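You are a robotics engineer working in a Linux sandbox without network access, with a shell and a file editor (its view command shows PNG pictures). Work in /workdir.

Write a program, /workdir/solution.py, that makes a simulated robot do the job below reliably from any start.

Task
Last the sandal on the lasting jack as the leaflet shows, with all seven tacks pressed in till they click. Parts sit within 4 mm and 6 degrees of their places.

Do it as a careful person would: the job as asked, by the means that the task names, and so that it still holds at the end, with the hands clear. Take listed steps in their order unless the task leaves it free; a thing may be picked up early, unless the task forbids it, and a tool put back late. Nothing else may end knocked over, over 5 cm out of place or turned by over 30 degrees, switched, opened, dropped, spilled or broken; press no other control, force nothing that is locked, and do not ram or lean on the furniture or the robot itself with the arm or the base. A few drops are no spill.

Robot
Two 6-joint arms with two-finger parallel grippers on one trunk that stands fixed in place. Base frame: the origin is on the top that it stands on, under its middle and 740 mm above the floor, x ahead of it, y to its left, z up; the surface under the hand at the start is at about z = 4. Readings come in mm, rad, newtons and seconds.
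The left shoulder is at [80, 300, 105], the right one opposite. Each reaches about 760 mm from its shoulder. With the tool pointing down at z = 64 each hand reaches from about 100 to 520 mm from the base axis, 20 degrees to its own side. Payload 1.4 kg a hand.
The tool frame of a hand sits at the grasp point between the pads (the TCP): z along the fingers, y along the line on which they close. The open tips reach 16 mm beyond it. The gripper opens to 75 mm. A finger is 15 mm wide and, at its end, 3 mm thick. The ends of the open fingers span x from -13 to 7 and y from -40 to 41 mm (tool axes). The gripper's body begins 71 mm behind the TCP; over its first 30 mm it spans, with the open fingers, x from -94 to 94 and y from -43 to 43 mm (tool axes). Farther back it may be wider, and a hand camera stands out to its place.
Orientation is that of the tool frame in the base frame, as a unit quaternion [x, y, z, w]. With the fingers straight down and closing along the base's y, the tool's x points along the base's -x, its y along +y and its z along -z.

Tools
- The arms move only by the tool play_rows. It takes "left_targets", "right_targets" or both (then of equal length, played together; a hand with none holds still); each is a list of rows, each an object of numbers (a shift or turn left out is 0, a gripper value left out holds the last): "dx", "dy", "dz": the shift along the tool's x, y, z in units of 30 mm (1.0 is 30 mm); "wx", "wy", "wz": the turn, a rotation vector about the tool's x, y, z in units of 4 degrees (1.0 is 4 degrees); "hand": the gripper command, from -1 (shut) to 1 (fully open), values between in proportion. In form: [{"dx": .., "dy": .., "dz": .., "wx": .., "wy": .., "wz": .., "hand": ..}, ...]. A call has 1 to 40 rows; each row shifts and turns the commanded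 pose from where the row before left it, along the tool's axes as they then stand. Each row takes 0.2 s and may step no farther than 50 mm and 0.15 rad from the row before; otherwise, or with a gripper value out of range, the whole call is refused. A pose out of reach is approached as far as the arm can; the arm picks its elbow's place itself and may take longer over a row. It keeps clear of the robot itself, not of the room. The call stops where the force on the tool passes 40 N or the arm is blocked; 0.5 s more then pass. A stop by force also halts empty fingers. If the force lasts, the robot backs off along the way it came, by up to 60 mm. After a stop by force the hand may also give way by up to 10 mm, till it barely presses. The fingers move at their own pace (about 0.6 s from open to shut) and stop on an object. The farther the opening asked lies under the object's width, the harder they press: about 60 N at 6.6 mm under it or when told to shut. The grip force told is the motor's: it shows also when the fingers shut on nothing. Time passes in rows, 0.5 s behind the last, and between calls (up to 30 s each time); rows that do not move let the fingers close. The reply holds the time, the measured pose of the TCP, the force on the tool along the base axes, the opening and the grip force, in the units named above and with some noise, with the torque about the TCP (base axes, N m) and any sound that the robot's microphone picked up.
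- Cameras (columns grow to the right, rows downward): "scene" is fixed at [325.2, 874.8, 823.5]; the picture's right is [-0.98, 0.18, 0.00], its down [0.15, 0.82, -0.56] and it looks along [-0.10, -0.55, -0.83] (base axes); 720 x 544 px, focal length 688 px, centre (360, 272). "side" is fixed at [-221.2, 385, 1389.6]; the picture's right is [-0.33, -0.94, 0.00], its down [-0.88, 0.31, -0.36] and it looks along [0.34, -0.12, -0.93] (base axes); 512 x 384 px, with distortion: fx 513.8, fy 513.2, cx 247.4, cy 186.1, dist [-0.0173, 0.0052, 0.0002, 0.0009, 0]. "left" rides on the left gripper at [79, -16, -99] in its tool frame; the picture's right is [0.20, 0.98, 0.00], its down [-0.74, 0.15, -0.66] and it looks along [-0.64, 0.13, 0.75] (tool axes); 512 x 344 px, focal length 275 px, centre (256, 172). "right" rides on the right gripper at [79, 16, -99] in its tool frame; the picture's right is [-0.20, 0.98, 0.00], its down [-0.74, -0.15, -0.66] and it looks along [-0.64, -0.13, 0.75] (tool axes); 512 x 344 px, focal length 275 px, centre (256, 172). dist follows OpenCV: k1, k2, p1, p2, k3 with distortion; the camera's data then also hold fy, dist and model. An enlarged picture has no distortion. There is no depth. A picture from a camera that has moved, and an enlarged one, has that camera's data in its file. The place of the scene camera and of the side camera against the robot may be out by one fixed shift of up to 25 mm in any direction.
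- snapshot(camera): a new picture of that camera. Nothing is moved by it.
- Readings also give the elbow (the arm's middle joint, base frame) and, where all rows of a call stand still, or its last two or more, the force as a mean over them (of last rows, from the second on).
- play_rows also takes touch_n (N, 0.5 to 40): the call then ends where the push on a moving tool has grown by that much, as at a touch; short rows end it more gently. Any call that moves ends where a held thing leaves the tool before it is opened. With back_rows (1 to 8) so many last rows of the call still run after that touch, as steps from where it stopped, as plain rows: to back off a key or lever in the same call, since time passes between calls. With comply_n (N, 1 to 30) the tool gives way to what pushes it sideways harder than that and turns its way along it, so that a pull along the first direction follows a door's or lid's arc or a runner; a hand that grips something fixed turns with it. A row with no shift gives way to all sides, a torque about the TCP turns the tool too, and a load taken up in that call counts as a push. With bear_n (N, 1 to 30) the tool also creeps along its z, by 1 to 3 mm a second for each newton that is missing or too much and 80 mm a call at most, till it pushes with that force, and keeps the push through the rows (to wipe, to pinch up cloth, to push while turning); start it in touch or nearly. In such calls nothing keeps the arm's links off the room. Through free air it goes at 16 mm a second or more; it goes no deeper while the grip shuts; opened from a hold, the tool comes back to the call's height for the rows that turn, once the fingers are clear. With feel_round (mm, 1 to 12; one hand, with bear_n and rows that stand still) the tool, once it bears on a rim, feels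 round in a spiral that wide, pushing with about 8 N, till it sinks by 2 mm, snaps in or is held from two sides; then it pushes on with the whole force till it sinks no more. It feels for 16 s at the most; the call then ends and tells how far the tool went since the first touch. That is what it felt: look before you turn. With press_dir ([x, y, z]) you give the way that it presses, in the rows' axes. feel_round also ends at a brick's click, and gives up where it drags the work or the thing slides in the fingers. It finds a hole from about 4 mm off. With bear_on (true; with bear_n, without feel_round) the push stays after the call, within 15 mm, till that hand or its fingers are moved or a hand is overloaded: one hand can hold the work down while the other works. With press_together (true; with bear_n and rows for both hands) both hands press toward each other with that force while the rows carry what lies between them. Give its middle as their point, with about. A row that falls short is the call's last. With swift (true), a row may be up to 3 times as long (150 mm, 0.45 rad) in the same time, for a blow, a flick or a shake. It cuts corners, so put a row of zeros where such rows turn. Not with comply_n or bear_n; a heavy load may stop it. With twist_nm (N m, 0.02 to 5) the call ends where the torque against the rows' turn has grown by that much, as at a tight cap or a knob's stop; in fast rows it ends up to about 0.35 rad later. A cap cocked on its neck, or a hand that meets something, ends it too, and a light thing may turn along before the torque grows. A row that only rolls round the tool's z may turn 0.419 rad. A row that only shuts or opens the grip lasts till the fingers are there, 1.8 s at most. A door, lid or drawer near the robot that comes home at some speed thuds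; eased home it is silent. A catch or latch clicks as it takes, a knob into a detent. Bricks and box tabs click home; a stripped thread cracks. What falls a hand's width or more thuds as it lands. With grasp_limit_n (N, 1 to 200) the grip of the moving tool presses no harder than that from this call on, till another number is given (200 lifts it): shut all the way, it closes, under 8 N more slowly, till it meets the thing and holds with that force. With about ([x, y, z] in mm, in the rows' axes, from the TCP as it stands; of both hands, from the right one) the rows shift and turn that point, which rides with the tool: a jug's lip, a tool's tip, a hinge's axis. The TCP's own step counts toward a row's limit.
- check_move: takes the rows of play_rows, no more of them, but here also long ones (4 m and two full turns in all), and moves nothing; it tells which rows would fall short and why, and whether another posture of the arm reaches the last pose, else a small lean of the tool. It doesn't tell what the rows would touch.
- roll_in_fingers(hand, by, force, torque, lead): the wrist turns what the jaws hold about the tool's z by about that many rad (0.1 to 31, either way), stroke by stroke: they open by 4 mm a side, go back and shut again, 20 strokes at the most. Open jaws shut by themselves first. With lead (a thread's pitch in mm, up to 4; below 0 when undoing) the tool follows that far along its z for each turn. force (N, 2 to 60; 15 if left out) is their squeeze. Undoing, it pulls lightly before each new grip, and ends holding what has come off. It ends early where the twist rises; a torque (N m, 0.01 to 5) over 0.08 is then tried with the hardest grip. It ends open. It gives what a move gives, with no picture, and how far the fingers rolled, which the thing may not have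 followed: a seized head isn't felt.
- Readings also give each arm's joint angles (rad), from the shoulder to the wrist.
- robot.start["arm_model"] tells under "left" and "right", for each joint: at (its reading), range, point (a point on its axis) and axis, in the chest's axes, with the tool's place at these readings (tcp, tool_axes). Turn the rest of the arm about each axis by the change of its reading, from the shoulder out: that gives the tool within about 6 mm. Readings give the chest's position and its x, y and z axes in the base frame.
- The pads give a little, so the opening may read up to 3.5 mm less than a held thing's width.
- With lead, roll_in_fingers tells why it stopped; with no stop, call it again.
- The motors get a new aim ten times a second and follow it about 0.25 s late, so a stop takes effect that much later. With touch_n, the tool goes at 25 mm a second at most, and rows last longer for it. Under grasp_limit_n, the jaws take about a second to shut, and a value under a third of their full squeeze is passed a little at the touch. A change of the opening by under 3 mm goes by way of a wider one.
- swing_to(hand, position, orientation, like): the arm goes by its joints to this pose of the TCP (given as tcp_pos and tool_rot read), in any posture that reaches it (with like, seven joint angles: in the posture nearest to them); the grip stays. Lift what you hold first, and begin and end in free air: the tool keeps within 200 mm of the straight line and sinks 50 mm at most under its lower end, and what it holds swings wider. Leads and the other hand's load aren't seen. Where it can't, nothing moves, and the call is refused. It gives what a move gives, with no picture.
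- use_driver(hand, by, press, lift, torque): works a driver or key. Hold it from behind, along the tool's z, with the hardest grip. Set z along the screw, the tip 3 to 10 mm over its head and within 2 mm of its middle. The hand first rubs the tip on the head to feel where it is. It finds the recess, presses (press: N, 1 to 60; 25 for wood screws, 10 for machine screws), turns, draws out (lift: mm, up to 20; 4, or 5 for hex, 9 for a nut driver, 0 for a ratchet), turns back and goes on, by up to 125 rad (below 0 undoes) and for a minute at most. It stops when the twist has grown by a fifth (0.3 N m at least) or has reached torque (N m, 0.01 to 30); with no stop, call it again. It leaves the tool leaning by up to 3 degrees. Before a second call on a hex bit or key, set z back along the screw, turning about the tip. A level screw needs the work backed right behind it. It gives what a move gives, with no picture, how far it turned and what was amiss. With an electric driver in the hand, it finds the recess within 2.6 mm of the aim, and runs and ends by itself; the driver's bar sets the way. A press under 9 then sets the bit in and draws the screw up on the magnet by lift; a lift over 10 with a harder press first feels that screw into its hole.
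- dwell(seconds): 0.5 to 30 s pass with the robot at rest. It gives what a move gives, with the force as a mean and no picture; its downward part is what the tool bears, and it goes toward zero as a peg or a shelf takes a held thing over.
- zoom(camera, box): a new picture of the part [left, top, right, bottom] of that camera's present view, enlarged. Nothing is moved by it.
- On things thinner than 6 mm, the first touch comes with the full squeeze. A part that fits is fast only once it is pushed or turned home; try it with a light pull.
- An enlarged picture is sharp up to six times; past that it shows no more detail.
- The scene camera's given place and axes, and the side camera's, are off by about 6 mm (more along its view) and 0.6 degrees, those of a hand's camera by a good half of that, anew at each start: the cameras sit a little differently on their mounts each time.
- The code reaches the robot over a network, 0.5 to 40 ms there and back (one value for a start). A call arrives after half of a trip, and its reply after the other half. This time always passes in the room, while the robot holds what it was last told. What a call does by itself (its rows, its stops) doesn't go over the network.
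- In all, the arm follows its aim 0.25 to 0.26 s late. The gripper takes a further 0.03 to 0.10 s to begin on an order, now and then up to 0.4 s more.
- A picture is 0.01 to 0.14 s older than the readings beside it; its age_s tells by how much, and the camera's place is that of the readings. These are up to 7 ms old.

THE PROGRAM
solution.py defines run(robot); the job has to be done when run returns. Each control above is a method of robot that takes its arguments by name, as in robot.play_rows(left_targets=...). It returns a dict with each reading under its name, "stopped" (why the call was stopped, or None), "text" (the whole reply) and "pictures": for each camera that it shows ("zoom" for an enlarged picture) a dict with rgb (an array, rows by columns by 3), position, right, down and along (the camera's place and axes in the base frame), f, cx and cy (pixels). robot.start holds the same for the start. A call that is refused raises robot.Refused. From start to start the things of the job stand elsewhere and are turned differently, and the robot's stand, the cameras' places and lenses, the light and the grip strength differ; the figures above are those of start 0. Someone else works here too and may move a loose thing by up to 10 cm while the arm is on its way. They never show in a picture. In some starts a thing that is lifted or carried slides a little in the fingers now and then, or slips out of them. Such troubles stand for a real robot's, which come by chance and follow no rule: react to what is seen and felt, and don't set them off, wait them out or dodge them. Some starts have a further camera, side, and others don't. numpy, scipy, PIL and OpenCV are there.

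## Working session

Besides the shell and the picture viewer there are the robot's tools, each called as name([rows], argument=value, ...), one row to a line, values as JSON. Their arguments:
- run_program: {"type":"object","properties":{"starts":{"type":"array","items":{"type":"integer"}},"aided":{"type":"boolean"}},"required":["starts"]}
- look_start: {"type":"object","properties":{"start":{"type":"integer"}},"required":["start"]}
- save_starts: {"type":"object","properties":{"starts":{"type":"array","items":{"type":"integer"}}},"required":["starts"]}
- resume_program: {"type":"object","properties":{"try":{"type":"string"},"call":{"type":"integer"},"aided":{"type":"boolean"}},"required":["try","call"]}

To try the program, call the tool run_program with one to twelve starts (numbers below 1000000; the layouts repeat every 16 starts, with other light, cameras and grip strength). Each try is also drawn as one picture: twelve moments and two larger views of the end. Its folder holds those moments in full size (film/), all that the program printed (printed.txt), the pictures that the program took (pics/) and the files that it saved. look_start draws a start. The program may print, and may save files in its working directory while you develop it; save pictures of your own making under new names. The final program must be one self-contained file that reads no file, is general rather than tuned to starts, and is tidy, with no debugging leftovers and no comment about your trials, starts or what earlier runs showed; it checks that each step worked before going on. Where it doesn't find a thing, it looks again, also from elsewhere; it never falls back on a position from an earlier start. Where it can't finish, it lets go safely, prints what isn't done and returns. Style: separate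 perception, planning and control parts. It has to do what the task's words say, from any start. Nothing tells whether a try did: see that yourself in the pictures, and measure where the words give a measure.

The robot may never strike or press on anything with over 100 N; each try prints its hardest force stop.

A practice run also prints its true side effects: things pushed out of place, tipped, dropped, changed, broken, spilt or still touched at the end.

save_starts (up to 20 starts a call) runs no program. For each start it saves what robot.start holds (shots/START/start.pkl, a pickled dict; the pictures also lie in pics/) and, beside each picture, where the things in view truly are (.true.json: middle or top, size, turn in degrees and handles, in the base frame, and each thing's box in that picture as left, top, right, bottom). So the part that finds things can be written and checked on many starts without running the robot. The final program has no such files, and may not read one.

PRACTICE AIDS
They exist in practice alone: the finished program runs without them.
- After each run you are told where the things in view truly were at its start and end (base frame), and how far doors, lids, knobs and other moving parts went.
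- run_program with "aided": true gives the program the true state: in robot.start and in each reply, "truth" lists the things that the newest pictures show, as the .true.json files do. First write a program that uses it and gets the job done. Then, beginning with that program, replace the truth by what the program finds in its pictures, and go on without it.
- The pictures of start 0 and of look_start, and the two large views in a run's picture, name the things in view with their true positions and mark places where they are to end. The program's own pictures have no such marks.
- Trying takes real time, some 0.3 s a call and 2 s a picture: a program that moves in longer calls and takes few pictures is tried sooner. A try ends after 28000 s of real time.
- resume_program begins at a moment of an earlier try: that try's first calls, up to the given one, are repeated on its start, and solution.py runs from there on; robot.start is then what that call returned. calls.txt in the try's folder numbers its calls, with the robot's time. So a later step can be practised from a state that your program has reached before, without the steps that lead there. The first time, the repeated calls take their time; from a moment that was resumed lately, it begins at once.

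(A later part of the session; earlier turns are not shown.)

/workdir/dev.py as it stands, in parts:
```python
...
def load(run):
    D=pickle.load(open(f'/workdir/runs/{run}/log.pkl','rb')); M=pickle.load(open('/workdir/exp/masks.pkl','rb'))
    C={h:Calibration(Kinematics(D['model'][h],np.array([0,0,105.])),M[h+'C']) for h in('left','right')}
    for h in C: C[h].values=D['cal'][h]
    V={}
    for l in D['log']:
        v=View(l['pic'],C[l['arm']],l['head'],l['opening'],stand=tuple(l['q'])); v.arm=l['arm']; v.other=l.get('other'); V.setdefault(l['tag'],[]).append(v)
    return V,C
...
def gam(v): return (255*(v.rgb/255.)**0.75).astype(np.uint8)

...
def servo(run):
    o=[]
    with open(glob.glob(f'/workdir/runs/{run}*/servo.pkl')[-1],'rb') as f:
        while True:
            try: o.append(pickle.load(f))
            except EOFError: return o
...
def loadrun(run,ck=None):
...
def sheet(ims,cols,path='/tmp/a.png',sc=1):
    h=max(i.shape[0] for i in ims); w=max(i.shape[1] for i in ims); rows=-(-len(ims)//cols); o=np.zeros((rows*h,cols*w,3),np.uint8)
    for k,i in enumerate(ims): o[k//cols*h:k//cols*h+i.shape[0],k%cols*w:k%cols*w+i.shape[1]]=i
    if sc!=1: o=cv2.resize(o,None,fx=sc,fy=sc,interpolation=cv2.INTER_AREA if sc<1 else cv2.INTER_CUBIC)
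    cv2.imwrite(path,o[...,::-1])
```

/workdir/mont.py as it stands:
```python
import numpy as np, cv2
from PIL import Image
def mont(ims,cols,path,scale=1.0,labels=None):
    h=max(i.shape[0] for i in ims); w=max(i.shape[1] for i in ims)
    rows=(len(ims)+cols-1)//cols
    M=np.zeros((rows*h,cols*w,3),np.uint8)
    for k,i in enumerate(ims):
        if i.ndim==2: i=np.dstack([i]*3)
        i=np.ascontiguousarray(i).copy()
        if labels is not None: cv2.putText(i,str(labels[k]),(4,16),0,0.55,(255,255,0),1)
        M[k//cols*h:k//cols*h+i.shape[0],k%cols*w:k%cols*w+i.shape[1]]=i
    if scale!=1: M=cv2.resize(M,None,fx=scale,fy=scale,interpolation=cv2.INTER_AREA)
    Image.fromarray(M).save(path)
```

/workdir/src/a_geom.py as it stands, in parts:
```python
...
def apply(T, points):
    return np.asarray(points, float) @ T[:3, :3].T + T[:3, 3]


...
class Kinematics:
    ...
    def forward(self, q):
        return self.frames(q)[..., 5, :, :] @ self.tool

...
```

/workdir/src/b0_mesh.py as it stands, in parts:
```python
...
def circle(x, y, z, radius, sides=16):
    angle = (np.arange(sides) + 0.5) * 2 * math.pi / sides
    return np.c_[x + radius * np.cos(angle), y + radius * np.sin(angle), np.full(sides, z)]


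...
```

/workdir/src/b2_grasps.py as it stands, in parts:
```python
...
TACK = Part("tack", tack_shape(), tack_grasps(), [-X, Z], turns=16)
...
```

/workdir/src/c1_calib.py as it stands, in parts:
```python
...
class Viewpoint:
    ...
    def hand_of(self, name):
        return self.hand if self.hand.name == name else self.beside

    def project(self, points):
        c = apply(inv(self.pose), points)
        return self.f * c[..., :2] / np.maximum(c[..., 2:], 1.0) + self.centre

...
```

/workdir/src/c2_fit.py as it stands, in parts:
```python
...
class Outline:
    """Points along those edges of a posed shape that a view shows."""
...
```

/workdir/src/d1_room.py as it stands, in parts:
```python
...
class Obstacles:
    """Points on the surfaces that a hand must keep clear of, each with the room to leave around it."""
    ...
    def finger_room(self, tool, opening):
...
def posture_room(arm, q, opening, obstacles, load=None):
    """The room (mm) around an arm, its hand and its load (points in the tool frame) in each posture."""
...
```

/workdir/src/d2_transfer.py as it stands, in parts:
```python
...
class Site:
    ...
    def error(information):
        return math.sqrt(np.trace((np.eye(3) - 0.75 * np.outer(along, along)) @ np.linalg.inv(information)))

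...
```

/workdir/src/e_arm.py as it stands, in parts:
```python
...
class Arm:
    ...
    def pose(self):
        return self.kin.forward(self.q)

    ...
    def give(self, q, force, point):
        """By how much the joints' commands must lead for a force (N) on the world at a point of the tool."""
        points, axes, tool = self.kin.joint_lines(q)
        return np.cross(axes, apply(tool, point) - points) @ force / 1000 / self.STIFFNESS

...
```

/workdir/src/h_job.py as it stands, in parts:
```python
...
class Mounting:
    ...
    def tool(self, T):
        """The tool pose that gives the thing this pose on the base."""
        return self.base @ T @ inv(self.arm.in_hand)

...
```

View /tmp/a.png

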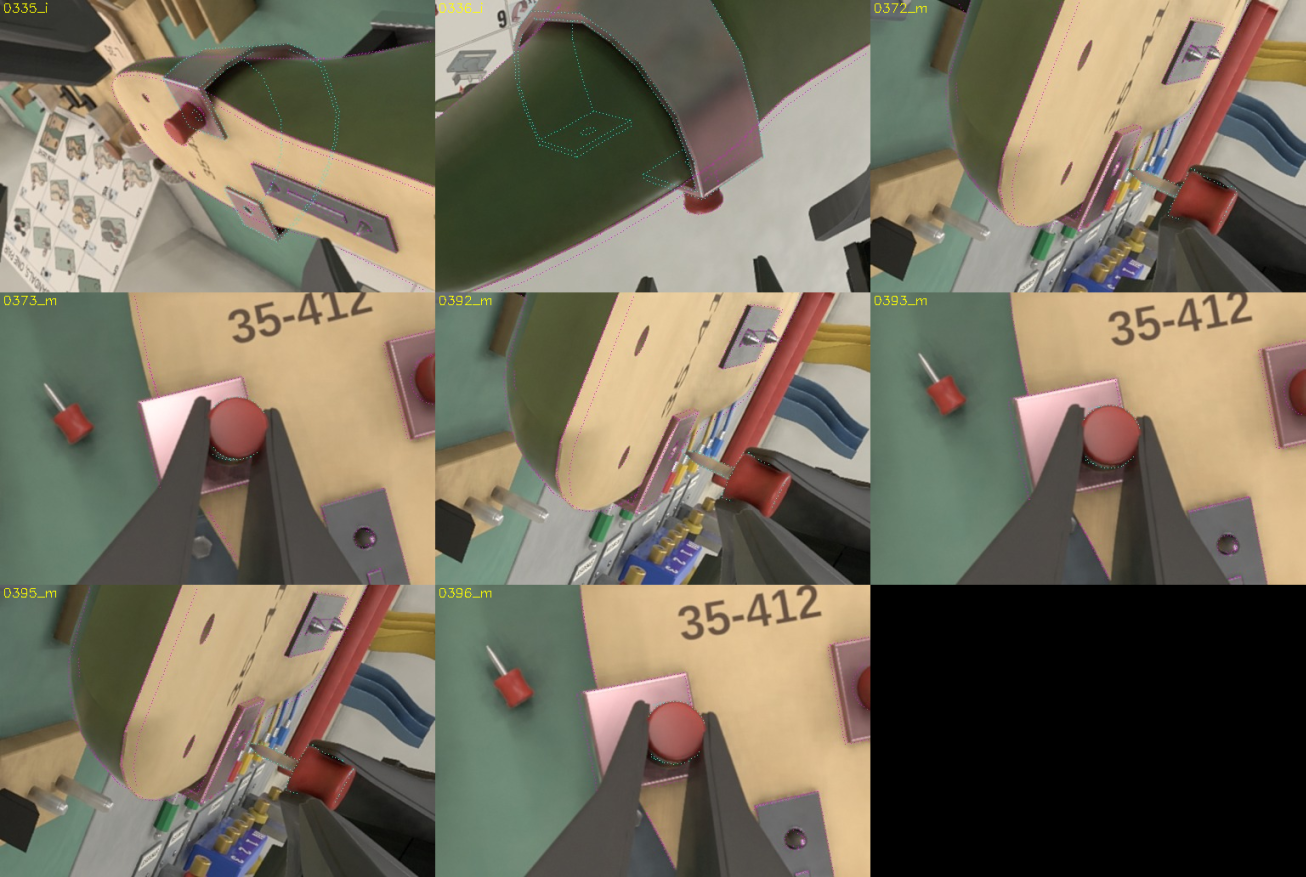

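```bash
cd /workdir; cat > t_tack.py <<'E'
from dev import *
def held_crop(v,name,r=22,size=320,items=None):
    h=v.hand_of(name); T=h.tool@h.load[1] if items is None else items
    c=apply(T,(0,0,-2)); p=v.project(c[None])[0]; s=v.f/np.linalg.norm(c-v.pose[:3,3]); k=size/(2*r*s)
    M=np.array([[k,0,size/2-k*p[0]],[0,k,size/2-k*p[1]]]); im=cv2.warpAffine(gam(v),M,(size,size),flags=cv2.INTER_CUBIC)
    if items is not None:
        for q in (Outline(TACK.mesh,T,v,spacing=3).pixels*k+M[:,2]).round().astype(int): cv2.circle(im,tuple(q.tolist()),1,(0,255,255),-1)
    return cv2.putText(im,'%d %.1fpx/mm'%(v.call,s),(3,14),0,.5,(255,255,0))
E
python - <<'E'
from t_tack import *
job,V=loadrun('043_start4','0347')
sheet([held_crop(v,'left') for v in V if v.call in(347,350,351,361,366,372,392,395)],4)
E
```

```text
(no output)
```

View /tmp/a.png

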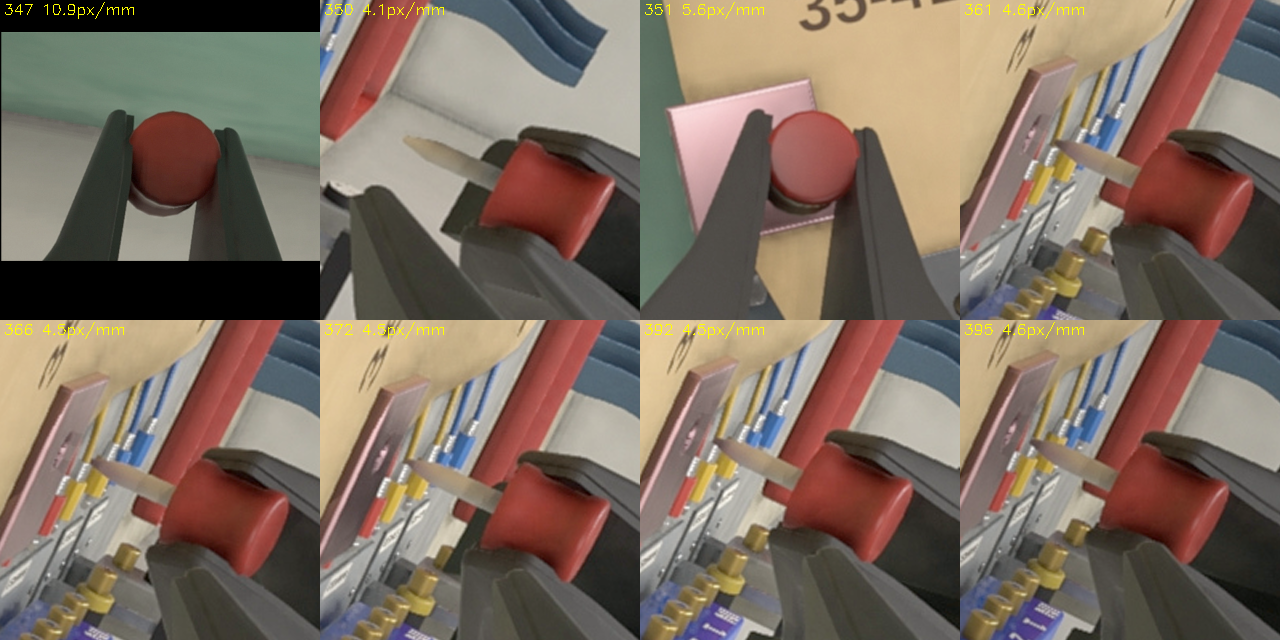

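```bash
cd /workdir; X="settle\|found \|blind\|touch \|CHECK\|watch\|measured\|lined\|short\|inspected" W=150 ./lg 043_start6 70
```

```text
/workdir/runs/043_start6
 80 173s| in hand last 0.69 0.77 [0.4 0.2 0.1] [0.8 0.4 -0.1]
 92 191s| threaded [[-0.5, -0.5, -0.2], [-0.5, -0.3, -0.4]]
 100 200s| verdict 1.4904699743784433 1.1872368613948083
 100 200s| STEP insole None 1
 101 205s| PICK insole left width 53.3 open 75 cost 0.00+0.29 [0.07 -0.5 -0.86]
 103 208s| refit insole 0.78 0.45 [1.3 -3 -1.9] [3 1.2 -1.3] [-2 0.3 -0]
 105 210s| refit insole 0.75 1.09 [-0.4 1.3 1.3] [-1.3 -0.9 1.6] [-1.7 0.1 0.3]
 109 215s| shut insole 53.4 21.4 for 53.3 [-0.8 0.7 -2.1] [0 0.1 0.2]
 111 217s| in hand insole 0.56 0.66 [-1.8 0.4 0] [-1.6 -0 0.8]
 125 239s| threaded [[-1.2, 0.7, -0], [-1.2, 0.5, -0.1]]
 130 243s| verdict 0.9014328097389618 0.3308419269145926
 130 243s| STEP shank None 1
 133 250s| may reach right [174 -162 17] True
 133 250s| PICK shank right width 16 open 40 cost 2.23+0.42 [0.38 0.14 -0.91]
 136 252s| refit shank 0.87 0.79 [0.4 2 -0.4] [1 1.8 -0.4] [0.2 -0.7 0.2]
 139 254s| refit shank 0.86 1.79 [1.1 0 -0.1] [1 -0.3 -0.1] [0.2 -0.3 -0.2]
 148 260s| shut shank 15.1 22.8 for 16 [-1.3 1.5 1.2] [-0.4 -0.9 -0.4]
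 151 262s| in hand shank 0.83 0.89 [2 -0.2 -1.5] [-0 -0.8 -0.6]
 167 277s| threaded [[-0.4, -0.9, 1.9], [-0.4, -0.7, 1.8]]
 172 281s| verdict 1.0904667733371316 0.47161392658470636
 172 281s| STEP vamp strap None 1
 172 281s| verdict [98.1 124.6]
 172 281s| SET ASIDE toe band
 173 286s| PICK toe band right width 22 open 46 cost 0.00+0.04 [0.32 0.07 -0.94]
 175 292s| refit toe band 0.88 0.91 [0.5 1 0.6] [-1.3 -0.2 0.3] [0.5 -0.2 0.4]
 177 294s| refit toe band 0.86 1.9 [0.3 -0.1 0.4] [-0.1 0.2 0.3] [0.4 0.1 -0.1]
 183 300s| shut toe band 21.2 23.1 for 22 [-0.4 1.4 2] [-0.5 -0.7 0.3]
 185 302s| in hand toe band 0.32 0.86 [0.6 -2.3 -1.1] [2.7 3.7 -0.6]
 190 313s| TEXT ['heard: thud']
 193 319s| examined toe band [255 -85 30] [252 -84 18] 0.88 0.88
 193 319s| TROUBLE the toe band is not held as it should be
 193 319s| STEP vamp strap None 2
 193 319s| verdict [98.1 124.6]
 193 319s| SET ASIDE toe band
 193 319s| PICK toe band right width 22 open 46 cost 0.20+1.54 [0.56 -0.1 -0.82]
 197 332s| refit toe band 0.93 0.93 [-0.5 1.5 0.3] [-1.1 -1.2 0.5] [0.5 -0.1 0.1]
 199 333s| refit toe band 0.91 1.91 [0.5 -0.7 -0.5] [0.4 0.6 -0.6] [-0.1 -0 -0.2]
 201 337s| shut toe band 21.3 24.2 for 22 [-0.7 1 0.6] [-0.2 0.1 0.4]
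 203 339s| in hand toe band 0.68 0.76 [0.6 -0.5 -0.5] [0.2 1.8 -0.3]
 203 339s| LAY toe band [173.77 -149.11 32.71]
 212 358s| refit toe band 0.89 1 [-2.7 -0.7 0.6] [-3 -0.3 -0.1] [1.8 -0.3 -0.2]
 212 358s| PICK vamp strap right width 1.6 open 25.6 cost 0.76+0.19 [-0.42 0.52 -0.74]
 214 366s| refit vamp strap 0.23 0.5 [0.3 -4.4 -1.9] [1.5 3 -0.5] [3.3 -0.4 -0.4]
 218 375s| examined vamp strap [293 -107 12] [297 -77 11] 0.69 0.7
 218 375s| TROUBLE the vamp strap is not where it was
 218 375s| STEP vamp strap None 3
 218 375s| verdict [71.5 127.3]
 218 375s| PICK vamp strap right width 2.2 open 26.2 cost 1.38+0.63 [-0.49 0.71 -0.51]
 220 383s| refit vamp strap 0.69 0.57 [-0.6 2 -0.2] [0.2 -1.6 -0] [-1 0 0.3]
 220 383s| TROUBLE no hand can get at the vamp strap
 220 383s| STEP vamp strap None 4
 220 383s| verdict [69.9 127.3]
 220 383s| TROUBLE no hand can get at the vamp strap
 220 383s| STEP vamp strap None 5
 220 383s| verdict [69.9 127.3]
 220 383s| TROUBLE no hand can get at the vamp strap
 220 383s| STEP vamp strap None 6
 220 383s| verdict [69.9 127.3]
 220 383s| TROUBLE no hand can get at the vamp strap
 220 383s| STEP vamp strap None 7
 220 383s| verdict [69.9 127.3]
 220 383s| TROUBLE no hand can get at the vamp strap
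 220 383s| STEP vamp strap None 8
 220 383s| verdict [69.9 127.3]
 220 383s| TROUBLE no hand can get at the vamp strap
 220 383s| STEP vamp strap None 9
 220 383s| verdict [69.9 127.3]
 220 383s| TROUBLE no hand can get at the vamp strap
 220 383s| GAVE UP no hand can get at the vamp strap
 221 401s| real 460.3046169281006
```

View /workdir/runs/043_start6/film.png

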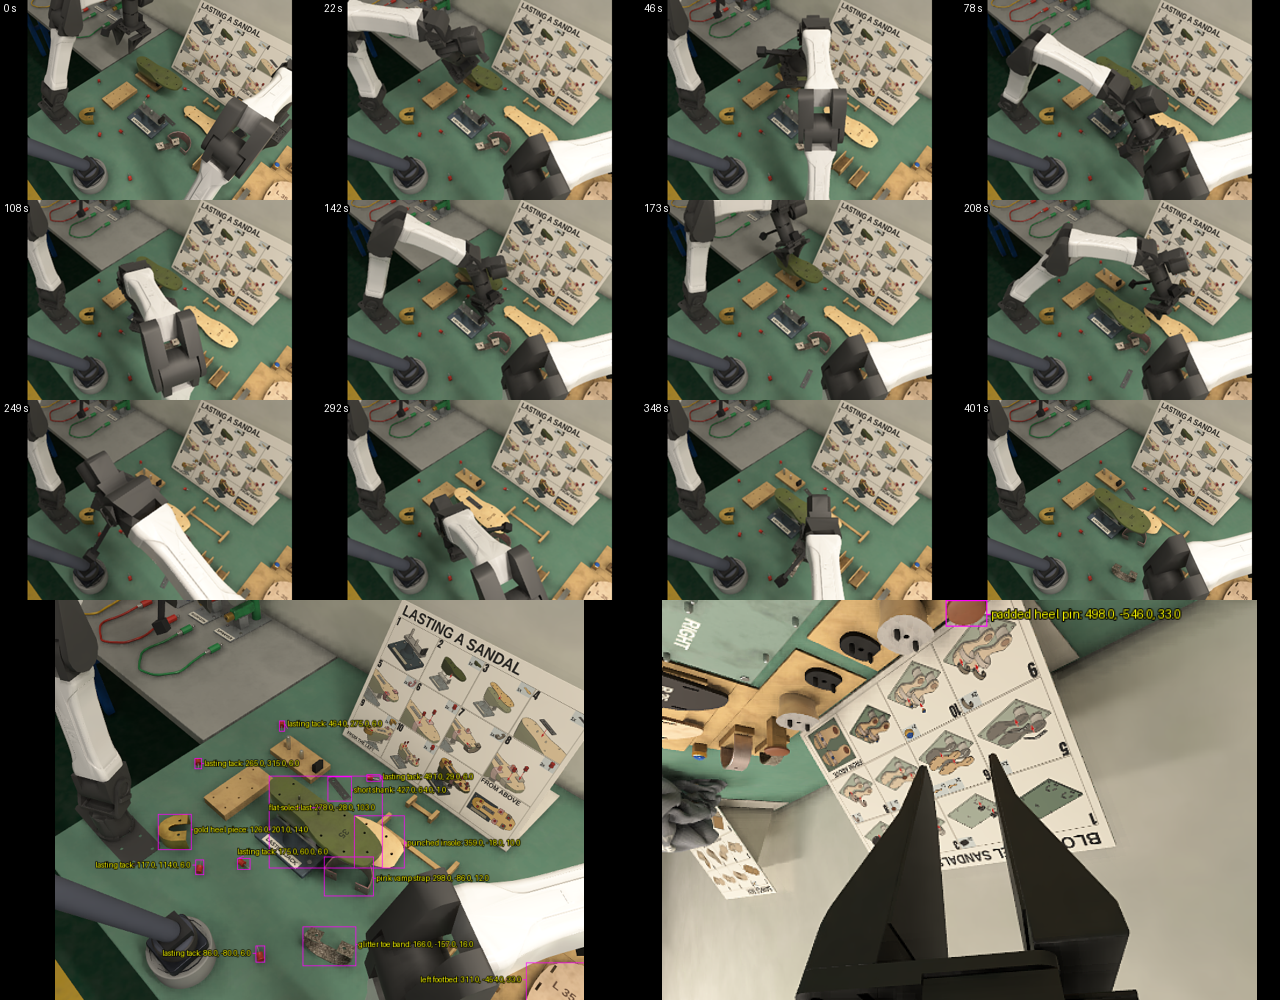

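```bash
cd /workdir; X="settle\|found \|blind" W=150 ./lg 043_start6 400 | grep -a "^ *\([0-9]\|[1-7][0-9]\|17[2-9]\|18[0-9]\|19[0-3]\) " | cut -c1-120 | head -60; python - <<'E'
from dev import *
job,V=loadrun('043_start6','0172')
sheet([cv2.putText(gam(v),str(v.call),(3,14),0,.5,(255,255,0)) for v in V if 174<=v.call<=197],3,sc=0.8)
arm=job.arms[1]; sc=job.scene
obs=Obstacles([(t.cloud,0) for t in sc.things if t.placed],-100)
for s in servo('043_start6'):
    if 173<=s['call']<=193:
        a=next(a for a in job.arms if a.name==s['arm'])
        q=np.r_[[s['before']],s['commands'],[s['after']]]; q=np.array([x+a.calibration.error(x) for x in q])
        q=np.concatenate([np.linspace(x,y,4) for x,y in zip(q,q[1:])])
        r=posture_room(a,q,46,obs); k=r.argmin(); T=a.kin.forward(q[k])
        print(s['call'],s['arm'],len(s['commands']),'min room %.1f at %d/%d'%(r.min(),k,len(q)),T[:3,3].round(),T[:3,2].round(2),T[:3,0].round(2),'finger %.1f'%obs.finger_room(T,46))
E
```

```text
 36 56s| finger fit 0.7 [-0.09 0.6 -1.1] [0.01 -0.16 -0.02]
 36 56s| finger fit 0.61 [-0.1 -0.2 -0.13] [0.13 -0.22 0.31]
 36 56s| calibration [195 340 389 280 284 419 464 256 125 141 327 359 46 464 318 300] jack 0.6647332697852918 [274.76 40
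 36 56s| STEP last None 1
 47 110s| examined vamp strap [293 -107 14] [293 -107 12] 0.76 0.74
 51 123s| examined tack [487 43 6] [488 44 4] 0.81 0.87
 51 123s| THING last [417 139 55] tilt 0 
 51 123s| THING insole [413 -129 15] tilt 4 
 51 123s| THING heel piece [118 204 16] tilt 2 
 51 123s| THING toe band [247 -86 14] tilt 13 
 51 123s| THING vamp strap [293 -107 12] tilt 86 
 51 123s| THING shank [330 -8 -1] tilt 1 
 51 123s| THING tack [112 118 7] tilt 90 
 51 123s| THING tack [84 -77 5] tilt 90 
 51 123s| THING tack [253 323 5] tilt 90 
 51 123s| THING tack [169 66 4] tilt 89 
 51 123s| THING tack [342 124 6] tilt 89 
 51 123s| THING tack [96 -78 25] tilt 90 
 51 123s| THING tack [488 44 4] tilt 90 
 51 123s| CHECKPOINT after step
 51 123s| STEP last None 2
 51 123s| SET ASIDE shank
 52 134s| PICK shank left width 16 open 23 cost 1.44+1.12 [-0.03 -0.41 -0.91]
 54 139s| refit shank 0.97 1 [0.5 -3.3 -1.3] [-3.3 -0.6 -1.3] [-0.1 1.3 -0.1]
 56 142s| refit shank 0.97 2 [-0.2 -0.6 0.9] [-0.7 0.2 0.9] [-0.1 0 -0]
 58 145s| touch 4 1 [-0.5 1 5.6]
 59 146s| shut shank 15.2 21.2 for 16 [-5.4 2.8 0.2] [-0.8 -1.6 0.7]
 61 148s| in hand shank 0.95 0.81 [-0.2 -0.2 1.4] [0.4 -0.3 0.2]
 61 148s| LAY shank [170.1 -162.55 1.55]
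 65 155s| touch 5.5 1.3 [-0.6 0.7 2]
 69 158s| refit shank 0.99 1 [-4.4 -2.6 -0.3] [-5 -0.9 -0.3] [-0 0.9 -0.1]
 69 158s| PICK last left width 52.1 open 75 cost 0.00+0.22 [0.01 -0.5 -0.87]
 71 164s| refit last 0.93 0.54 [0 0.2 1] [-0.2 -0.4 1.2] [-0.1 0.1 0.3]
 73 166s| refit last 0.78 1.32 [-0.3 0.2 -0.1] [-0.2 -0 -0.2] [-0.3 -0 -0]
 78 171s| shut last 53 58.1 for 52.1 [-2 -1 -0.4] [-0 -0.3 -0.1]
 172 281s| inspected 0.69 0.52 | 0.92 1.69 [86.4 0.8 3.6] [-0.7 -3.3 -179.8]
 172 281s| inspected 0.70 0.52 | 0.91 1.69 [86.2 0.8 3.8] [-0.7 -4.1 -179.8]
 172 281s| inspected 0.69 0.52 | 0.91 1.70 [86.3 0.8 3.7] [-0.8 -4.6 -179.8]
 172 281s| inspected 0.70 0.52 | 0.92 1.69 [86.2 0.8 3.8] [-0.6 -4.8 -179.8]
 172 281s| verdict 1.0904667733371316 0.47161392658470636
 172 281s| CHECKPOINT after step
 172 281s| STEP vamp strap None 1
 172 281s| verdict [98.1 124.6]
 172 281s| SET ASIDE toe band
 173 286s| PICK toe band right width 22 open 46 cost 0.00+0.04 [0.32 0.07 -0.94]
 175 292s| refit toe band 0.88 0.91 [0.5 1 0.6] [-1.3 -0.2 0.3] [0.5 -0.2 0.4]
 177 294s| refit toe band 0.86 1.9 [0.3 -0.1 0.4] [-0.1 0.2 0.3] [0.4 0.1 -0.1]
 183 300s| shut toe band 21.2 23.1 for 22 [-0.4 1.4 2] [-0.5 -0.7 0.3]
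 185 302s| in hand toe band 0.32 0.86 [0.6 -2.3 -1.1] [2.7 3.7 -0.6]
 190 313s| TEXT ['heard: thud']
 193 319s| examined toe band [255 -85 30] [252 -84 18] 0.88 0.88
 193 319s| TROUBLE the toe band is not held as it should be
 193 319s| CHECKPOINT after step
 193 319s| STEP vamp strap None 2
 193 319s| verdict [98.1 124.6]
 193 319s| SET ASIDE toe band
 193 319s| PICK toe band right width 22 open 46 cost 0.20+1.54 [0.56 -0.1 -0.82]
173 left 19 min room 20.0 at 0/80 [252. 116. 209.] [-0.12 -0.9  -0.42] [-0.25 -0.39  0.89] finger 20.0
174 right 27 min room 5.3 at 111/112 [217. -90.  85.] [ 0.32  0.06 -0.94] [ 0.83 -0.5   0.25] finger 5.3
176 right 5 min room 4.9 at 2/24 [218. -90.  80.] [ 0.32  0.06 -0.94] [ 0.83 -0.5   0.25] finger 4.9
178 right 5 min room 5.5 at 7/24 [221. -82.  49.] [ 0.33  0.06 -0.94] [ 0.82 -0.51  0.26] finger 5.5
179 right 1 min room 5.6 at 0/8 [223. -79.  43.] [ 0.33  0.06 -0.94] [ 0.82 -0.51  0.26] finger 5.6
180 right 1 min room 5.6 at 0/8 [221. -81.  41.] [ 0.33  0.05 -0.94] [ 0.82 -0.51  0.26] finger 6.5
181 right 1 min room 5.6 at 7/8 [222. -78.  44.] [ 0.33  0.08 -0.94] [ 0.83 -0.5   0.25] finger 5.6
182 right 1 min room 4.3 at 7/8 [221. -80.  41.] [ 0.32  0.06 -0.95] [ 0.83 -0.5   0.25] finger 6.7
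184 right 7 min room 0.7 at 27/32 [222. -79.  91.] [ 0.32  0.07 -0.94] [ 0.83 -0.51  0.24] finger 0.7
186 right 7 min room 0.8 at 0/32 [222. -79.  87.] [ 0.32  0.06 -0.95] [ 0.83 -0.51  0.25] finger 0.8
189 right 7 min room -1.7 at 27/32 [224. -86. 104.] [ 0.38  0.07 -0.92] [ 0.81 -0.52  0.29] finger -1.7
190 right 20 min room -3.8 at 3/84 [227. -85. 112.] [ 0.4   0.08 -0.91] [ 0.78 -0.56  0.29] finger -3.8
192 right 27 min room 4.6 at 0/112 [248. -94. 157.] [ 0.41 -0.12 -0.9 ] [-0.02 -0.99  0.13] finger 4.6
```

View /tmp/a.png

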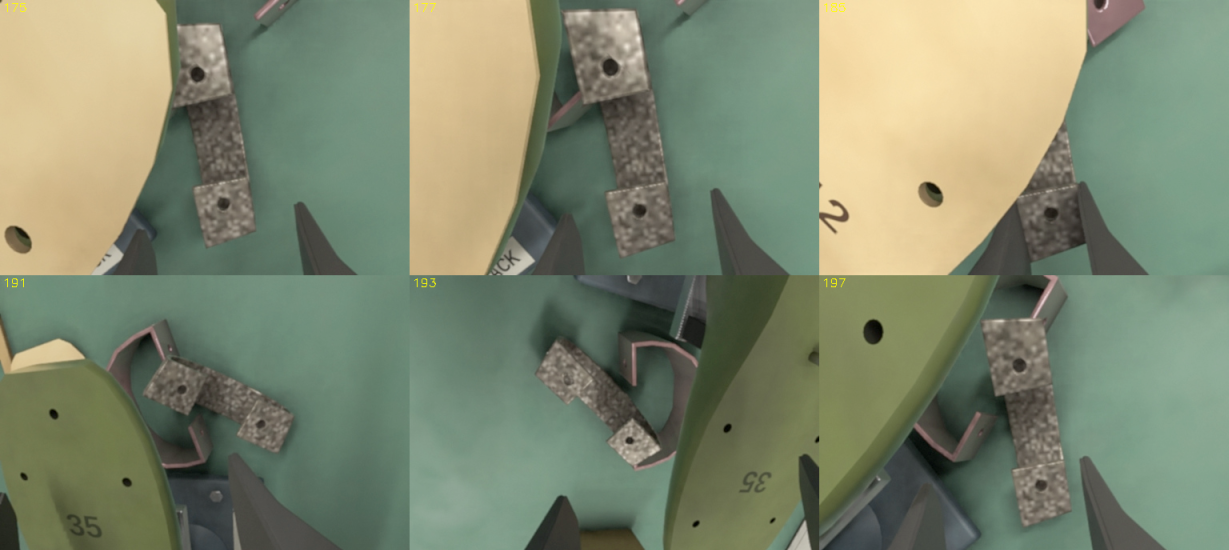

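```bash
cd /workdir; cat src/c3_search.py
```

```text
# ======================================================================
# Perception: finding things by their colour and their edges
# ======================================================================

HUES = {    # the logarithms of red and of blue over green, less those of the bench; then their spreads
    None: (0, 0, 0.06, 0.05), JACK_PART: (0.16, 0.21, 0.05, 0.05), LAST: (0.2, -0.33, 0.06, 0.11),
    INSOLE_PART: (0.4, -0.15, 0.08, 0.07), SHANK_PART: (0.24, 0.12, 0.05, 0.05), VAMP: (0.44, 0.09, 0.15, 0.06),
    BAND: (0.35, 0.04, 0.05, 0.05), HEEL: (0.42, -0.52, 0.12, 0.18), TACK: (1.2, 0.02, 0.4, 0.14)}
GREY_PARTS = {SHANK_PART, VAMP, BAND}
SURE = 0.8      # the merit of a fit that needs no further look


def hues(view):
    if "hues" not in view.cache:
        light = np.log(cv2.GaussianBlur(view.rgb.astype(np.float32), (0, 0), 0.6) + 4)
        view.cache["hues"] = light[..., [0, 2]] - light[..., 1:2]
    return view.cache["hues"]


def bench_hue(views):
    """The commonest green in one camera's pictures."""
    samples = np.concatenate([hues(v)[::3, ::3][~hand_mask(v)[::3, ::3]] for v in views])
    counts, reds, blues = np.histogram2d(*samples.T, bins=60, range=((-0.7, -0.1), (-0.5, 0.1)))
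    r, b = np.unravel_index(ndimage.gaussian_filter(counts, 2).argmax(), counts.shape)
    return np.median(samples[np.abs(samples - [reds[r], blues[b]]).max(1) < 0.06], 0)


def likeness(view, part):
    """For each pixel, how like a part's colour it is (0 to 1); None stands for the bench."""
    if ("like", part) not in view.cache:
        hue = np.float32(HUES[part])
        off = (((hues(view) - view.calibration.bench_hue - hue[:2]) / hue[2:]) ** 2).sum(2)
        view.cache["like", part] = (1 / (1 + (off / 2.5) ** 2)).astype(np.float16)
    return view.cache["like", part].astype(np.float32)


def open_sight(view):
    """The pixels that look down past the hand."""
    if "sight" not in view.cache:
        pixels = np.stack(np.meshgrid(*map(np.arange, view.size)), -1)
        view.cache["sight"] = (view.rays(pixels)[..., 2] < -0.25) & ~hand_mask(view, 2.0)
    return view.cache["sight"]


def sight_past(view, ignored):
    """The pixels in open sight that none of these posed shapes covers."""
    sight = open_sight(view)
    for mesh, T in ignored:
        if (mesh, T.tobytes()) not in view.cache:
            view.cache[mesh, T.tobytes()] = cv2.dilate(silhouette(view, mesh, T).astype(np.uint8), np.ones((7, 7))) == 0
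        sight = sight & view.cache[mesh, T.tobytes()]
    return sight


class Block:
    """A grid of points in space, along the axes of a frame."""

    def __init__(self, frame, low, high, cell):
        self.frame = frame @ pose(low) @ np.diag(np.r_[np.broadcast_to(cell, 3), 1])
        self.shape, self.cell = np.ceil((np.array(high) - low) / cell).astype(int) + 1, np.min(cell)

    def spread(self, view, image):
        """A picture's values at the points (z, y, x)."""
        lens = np.array([[view.f, 0, view.centre[0]], [0, view.f, view.centre[1]], [0, 0, 1]])
        P = lens @ (inv(view.pose) @ self.frame)[:3]
        return np.array([cv2.warpPerspective(image, np.c_[P[:, :2], P[:, 3] + z * P[:, 2]], self.shape[:2].tolist(),
                                             flags=cv2.INTER_LINEAR | cv2.WARP_INVERSE_MAP) for z in range(self.shape[2])])

    def votes(self, views, part, ignored):
        """How far the pictures agree that each point has a part's colour (1), another's (-0.25) or the bench's (-1)."""
        total = 0
        for view in views:
            vote = 1.25 * likeness(view, part) - 0.25 - 0.75 * likeness(view, None)
            total = total + self.spread(view, cv2.merge([vote, np.ones_like(vote)]) * sight_past(view, ignored)[..., None])
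        return total[..., 0] / (total[..., 1] + 0.5)

    def at(self, values, points):
        index = np.clip(apply(np.linalg.inv(self.frame), points) + 0.5, 0, self.shape - 1).astype(int)
        return values[index[..., 2], index[..., 1], index[..., 0]]

    def points(self):
        return apply(self.frame, np.moveaxis(np.indices(self.shape[::-1])[::-1], 0, -1))


def blobs(part, views, ignored, block, count):
    """The places where the pictures agree best on a spot of a part's colour and about its size."""
    size = {TACK: 3, SHANK_PART: 6, VAMP: 18, BAND: 10, HEEL: 12}.get(part, 22) / block.cell
    votes, points = np.maximum(block.votes(views, part, ignored), 0), block.points()
    score = np.array([cv2.GaussianBlur(v, (0, 0), size) - 0.8 * cv2.GaussianBlur(v, (0, 0), 3 * size) for v in votes])
    places = []
    while len(places) < count and score.max() > 0.02:
        places.append(points[np.unravel_index(score.argmax(), score.shape)])
        score[:, np.linalg.norm(points[0, ..., :2] - places[-1][:2], axis=-1) < max(0.8 * part.radius, 16)] = 0
    return places


def best_views(views, middle, radius, count):
    """Those views that show most of a place, and largest."""
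    def merit(view):
        pixels = view.project(middle + compass(8) * radius * 0.6)
        column, row = np.round(pixels[view.inside(pixels, 2)]).astype(int).T
        away = view.pose[:3, 3] - middle
        return open_sight(view)[row, column].sum() ** 2 * away[2] / (away @ away) * math.sqrt(view.f)

    return [view for view in sorted(views, key=merit, reverse=True)[:count] if merit(view) > 0]


def edge_field(view, pixels):
    """The edges of a picture, spread over about so many pixels; each as a number whose angle is twice its direction."""
    level = 2 ** (round(2 * math.log2(max(pixels, 1.0))) / 2)
    if ("edges", level) not in view.cache:
        blur = max(level / 3, 0.7)
        image = tones(view, blur)
        gx, gy = (cv2.Sobel(image, cv2.CV_32F, *order, scale=max(blur, 1.0) ** 0.7 / 8) for order in ((1, 0), (0, 1)))
        xx, xy, yy = ((a * b).sum(2) for a, b in ((gx, gx), (gx, gy), (gy, gy)))
        weight = ~hand_mask(view) / (xx + yy + 2.5 ** 2)
        field = cv2.GaussianBlur(cv2.merge([(xx - yy) * weight, 2 * xy * weight]), (0, 0), 0.6 * level)
        view.cache["edges", level] = np.pad(field, ((1, 1), (1, 1), (0, 0))).view(np.complex64)[..., 0]
    return view.cache["edges", level]


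def edge_scores(mesh, T, middle, shifts, view, tolerance):
    """How well a shape's outline lies on a picture's edges after each of these shifts."""
    scale = view.f / np.linalg.norm(middle - view.pose[:3, 3])
    outline = Outline(mesh, T, view, spacing=max(2.0, 1.2 * tolerance * scale), own_hand=True)
    field = edge_field(view, tolerance * scale)
    moved = (view.project(middle + shifts) - view.project(middle))[:, None] + outline.pixels
    column, row = np.moveaxis(np.clip(moved + 1.5, 0, view.size + 1).astype(int), -1, 0)
    normals = (outline.normals[:, 0] - 1j * outline.normals[:, 1]) ** 2
    return (field[row, column] @ normals).real / (outline.possible + 12)


class Search:
    """A search for a part's pose near one place."""

    def __init__(self, part, middle, views, ignored=(), blockers=()):
        self.part, self.middle, self.blockers = part, middle, blockers
        self.views = best_views(views, middle, part.radius, 7)
        self.spread, self.step = max(0.45 * part.radius, 8.4), max(part.radius / 15, 1.2)
        reach = part.radius + self.spread
        self.block = Block(pose(), (middle - reach).clip([-1e4, -1e4, -2]), middle + reach, 0.8 * self.step)
        self.votes = self.block.votes(self.views, part, ignored) if self.views else None

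    def colour(self, poses):
        return self.block.at(self.votes, carried(poses, self.part.tinted)).mean(-1)

    def resting(self):
        """Likely poses among those in which the part lies still on something level."""
        part, found = self.part, []
        steps = np.arange(-self.spread, self.spread + 0.1, self.step)
        for rest in part.rests:
            level = max(self.middle[2] - part.middle(rest)[2], 0)
            heights = [0] if part is JACK_PART else np.unique(np.r_[0, np.maximum(level + self.step * np.arange(-3, 4, 1.5), 0)])
            shifts = np.stack(np.meshgrid(steps, steps, heights), -1).reshape(-1, 3)
            count = 1 if part is TACK and abs(rest[2, 2]) > 0.9 else int(2.6 * part.radius / self.step)
            for yaw in np.arange(count // (2 if part is SHANK_PART else 1)) * 2 * math.pi / count:
                T = pose(rotation=rot(Z * yaw)) @ rest
                T = shifted(T, (self.middle - apply(T, part.tinted.mean(0))) * [1, 1, 0])
                colours = self.colour(shifted(T, shifts)) + 0.03 * (shifts[:, 2] == 0)
                best = np.argsort(-colours)[:40]
                found.append((colours[best[0]], T, shifts[best], colours[best]))
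        poses = []
        for _, T, shifts, colours in sorted(found, key=lambda item: -item[0])[:36]:
            edges = np.mean([edge_scores(part.mesh, T, part.middle(T), shifts, v, self.step) for v in self.views[:3]], 0)
            poses.append(((colours + 3 * edges).max(), shifted(T, shifts[(colours + 3 * edges).argmax()])))
        return [T for _, T in sorted(poses, key=lambda item: -item[0])]

    def tumbled(self):
        """Likely poses among all, for a part that leans on something."""
        part, rng, count = self.part, np.random.default_rng(0), 2500
        poses = shifted(np.eye(4), self.middle + rng.normal(0, self.spread / 2, (count, 3)))
        poses[:, :3, :3] = Rotation.random(count, random_state=rng).as_matrix()
        to_middle = pose(-part.centre)
        scores = self.colour(poses @ to_middle)
        for k, size in enumerate(np.geomspace(0.3, 0.03, 60)):
            tried = shifted(poses, rng.normal(0, 0.6 * size * part.radius, (len(poses), 3)))
            tried[:, :3, :3] = Rotation.from_rotvec(rng.normal(0, size, (len(poses), 3))).as_matrix() @ poses[:, :3, :3]
            tried[:, 2, 3] -= np.minimum(carried(tried @ to_middle, part.corners)[..., 2].min(1), 0)
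            new = self.colour(tried @ to_middle)
            poses[new > scores], scores = tried[new > scores], np.maximum(new, scores)
            order = np.argsort(-scores)[:max(int(len(poses) * 0.955), 150)]
            poses, scores = poses[order], scores[order]
        if part in (INSOLE_PART, SHANK_PART):
            poses[poses[:, 2, 2] < 0] @= pose(rotation=rot(X * math.pi))
        return list(poses @ to_middle)

    def fitted(self, T, sigma, rarity=0.0):
        fit = fit_shape(self.part.mesh, T, self.views[:5], 2 * self.step, sigma, self.blockers, samples=160)
        rarity += 0.07 * (self.part is TACK and T[2, 2] < -0.9)
        fit.merit = fit.support + 0.5 * min(self.colour(fit.pose), 0.7) - 0.25 - 0.3 * max(1.6 - fit.seen, 0) - rarity
        return fit

    def best(self, expected=()):
        """The best fit; its merit is near 1 where both the edges and the colour are right."""
        if not self.views:
            return Fit(np.eye(4))
        starts = list(expected) + distinct(self.part, self.resting(), 14 if self.part is TACK else 6)
        fits = [self.fitted(T, (10, 10, 3, 0.02, 0.02, 0.3)) for T in starts]
        if max(fit.merit for fit in fits) < 0.9 and self.part not in (TACK, JACK_PART):
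            starts = [max(fits, key=lambda fit: fit.merit).pose] + distinct(self.part, self.tumbled(), 8)
            fits += [self.fitted(T, (10, 10, 10, 0.3, 0.3, 0.3), 0.04) for T in starts]
        return max(fits, key=lambda fit: fit.merit)


def distinct(part, poses, count):
    chosen = []
    for T in poses:
        if len(chosen) < count and all(gap(T, other @ turn)[1] > 0.3 for other in chosen for turn in part.turns):
            chosen.append(T)
    return chosen


def shade(part, T, view):
    """How far one picture shows a part's colour (1) rather than the bench's (-1) where the posed part should be."""
    points = apply(T, part.tinted)
    pixels = view.project(points)
    column, row = np.round(pixels[view.inside(pixels)]).astype(int).T
    clear = ~hand_mask(view)[row, column]
    return (likeness(view, part) - likeness(view, None))[row, column][clear].sum() / (clear.sum() + 3)


def spun_like(T, other):
    """A round part's pose, turned about its own axis till it is nearest to the other pose."""
    x = T[:3, :3].T @ other[:3, 0]
    return T @ pose(rotation=rot(Z * math.atan2(x[1], x[0])))


def squeezed(in_hand, planned):
    """Where shutting fingers leave a part: as planned, but for where it was in the plane of the pads."""
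    change = in_hand @ inv(planned)
    return twist(np.r_[change[:3, 3] * [1, 0, 1], rotvec(change) * [0, 1, 0]]) @ planned


def find_jack(views):
    """The jack's fit, refined on all of the furniture around it."""
    block = Block(pose(), [60, -520, 8], [560, 520, 8], 4.0)
    places = blobs(JACK_PART, views, (), block, 3)
    best = max((Search(JACK_PART, place + 35 * Z, views).best() for place in places), key=lambda fit: fit.merit, default=Fit(pose()))
    loose = (20, 20, 20, 0.1, 0.1, 0.1)
    best.pose = fit_shape(BENCH, fit_shape(JACK, best.pose, views, 3, loose).pose, views, 3, loose, samples=600).pose
    return best


def work_block(jack, top, cell):
    return Block(jack, np.r_[WORK_AREA[0], 2], np.r_[WORK_AREA[1], top], cell)


def find_parts(part, views, jack, known, count, ignored, rejected):
    """Fits for so many parts of one kind on the bench, apart from the known (part, pose) pairs; the best first."""
    same = [other.middle(T) for other, T in known if other is part]
    blockers = [(JACK, jack)] + [(other.mesh, T) for other, T in known if other is LAST]
    alike = [(other.mesh, T) for other, T in known if other is part or {other, part} <= GREY_PARTS]
    block = work_block(jack, {LAST: 80, INSOLE_PART: 26}.get(part, 32), (3, 3, 13) if part is LAST else (3, 3, 5))
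    expected = [jack @ LAST_ON_STAND] if part is LAST else []
    fits = []
    for place in blobs(part, views, ignored + alike, block, count + 3 + len(rejected)):
        if sum(fit.merit > SURE for fit in fits) < count:
            near = [T for T in expected if np.linalg.norm(part.middle(T) - place) < 0.7 * part.radius]
            fit = Search(part, place, views, ignored + alike, blockers).best(near)
            say("  found", part.name, place.round(), part.middle(fit.pose).round(), round(fit.support, 2), round(fit.merit, 2))  #D
            fit.merit -= 0.25 * sum(np.linalg.norm(part.middle(fit.pose) - middle) < part.radius for middle in rejected)
            if all(np.linalg.norm(part.middle(fit.pose) - middle) > 9 for middle in same):
                fits.append(fit)
                same += [part.middle(fit.pose)] if fit.merit > SURE else []
    return sorted(fits, key=lambda fit: -fit.merit)[:count]


def blind_spot(views, jack, explained, visited, hunting):
    """The place that the pictures show least, and how badly (0 to 1). In a hunt, only bare bench counts as shown."""
    block = Block(jack, [-333, -235, 2], [378, 270, 2], 6.0)
    points, shown = block.points()[0], 0
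    for view in views:
        sharp = np.minimum(view.f / np.linalg.norm(points - view.pose[:3, 3], axis=-1) / 0.6, 1) ** 2
        shown = shown + sharp * block.spread(view, open_sight(view) * (likeness(view, None) if hunting else np.float32(1)))[0]
    lack = np.maximum(1 - shown / (1.2 if hunting else 2.5), 0) * (cKDTree(explained[:, :2]).query(points[..., :2])[0] > 5)
    lack = cv2.GaussianBlur(lack, (0, 0), 3 if hunting else 7, borderType=cv2.BORDER_CONSTANT) + 0.02
    for place in visited:
        lack *= 1 - 0.8 * np.exp(-((points - place)[..., :2] ** 2).sum(-1) / 90 ** 2)
    return points[np.unravel_index(lack.argmax(), lack.shape)], lack.max()
```

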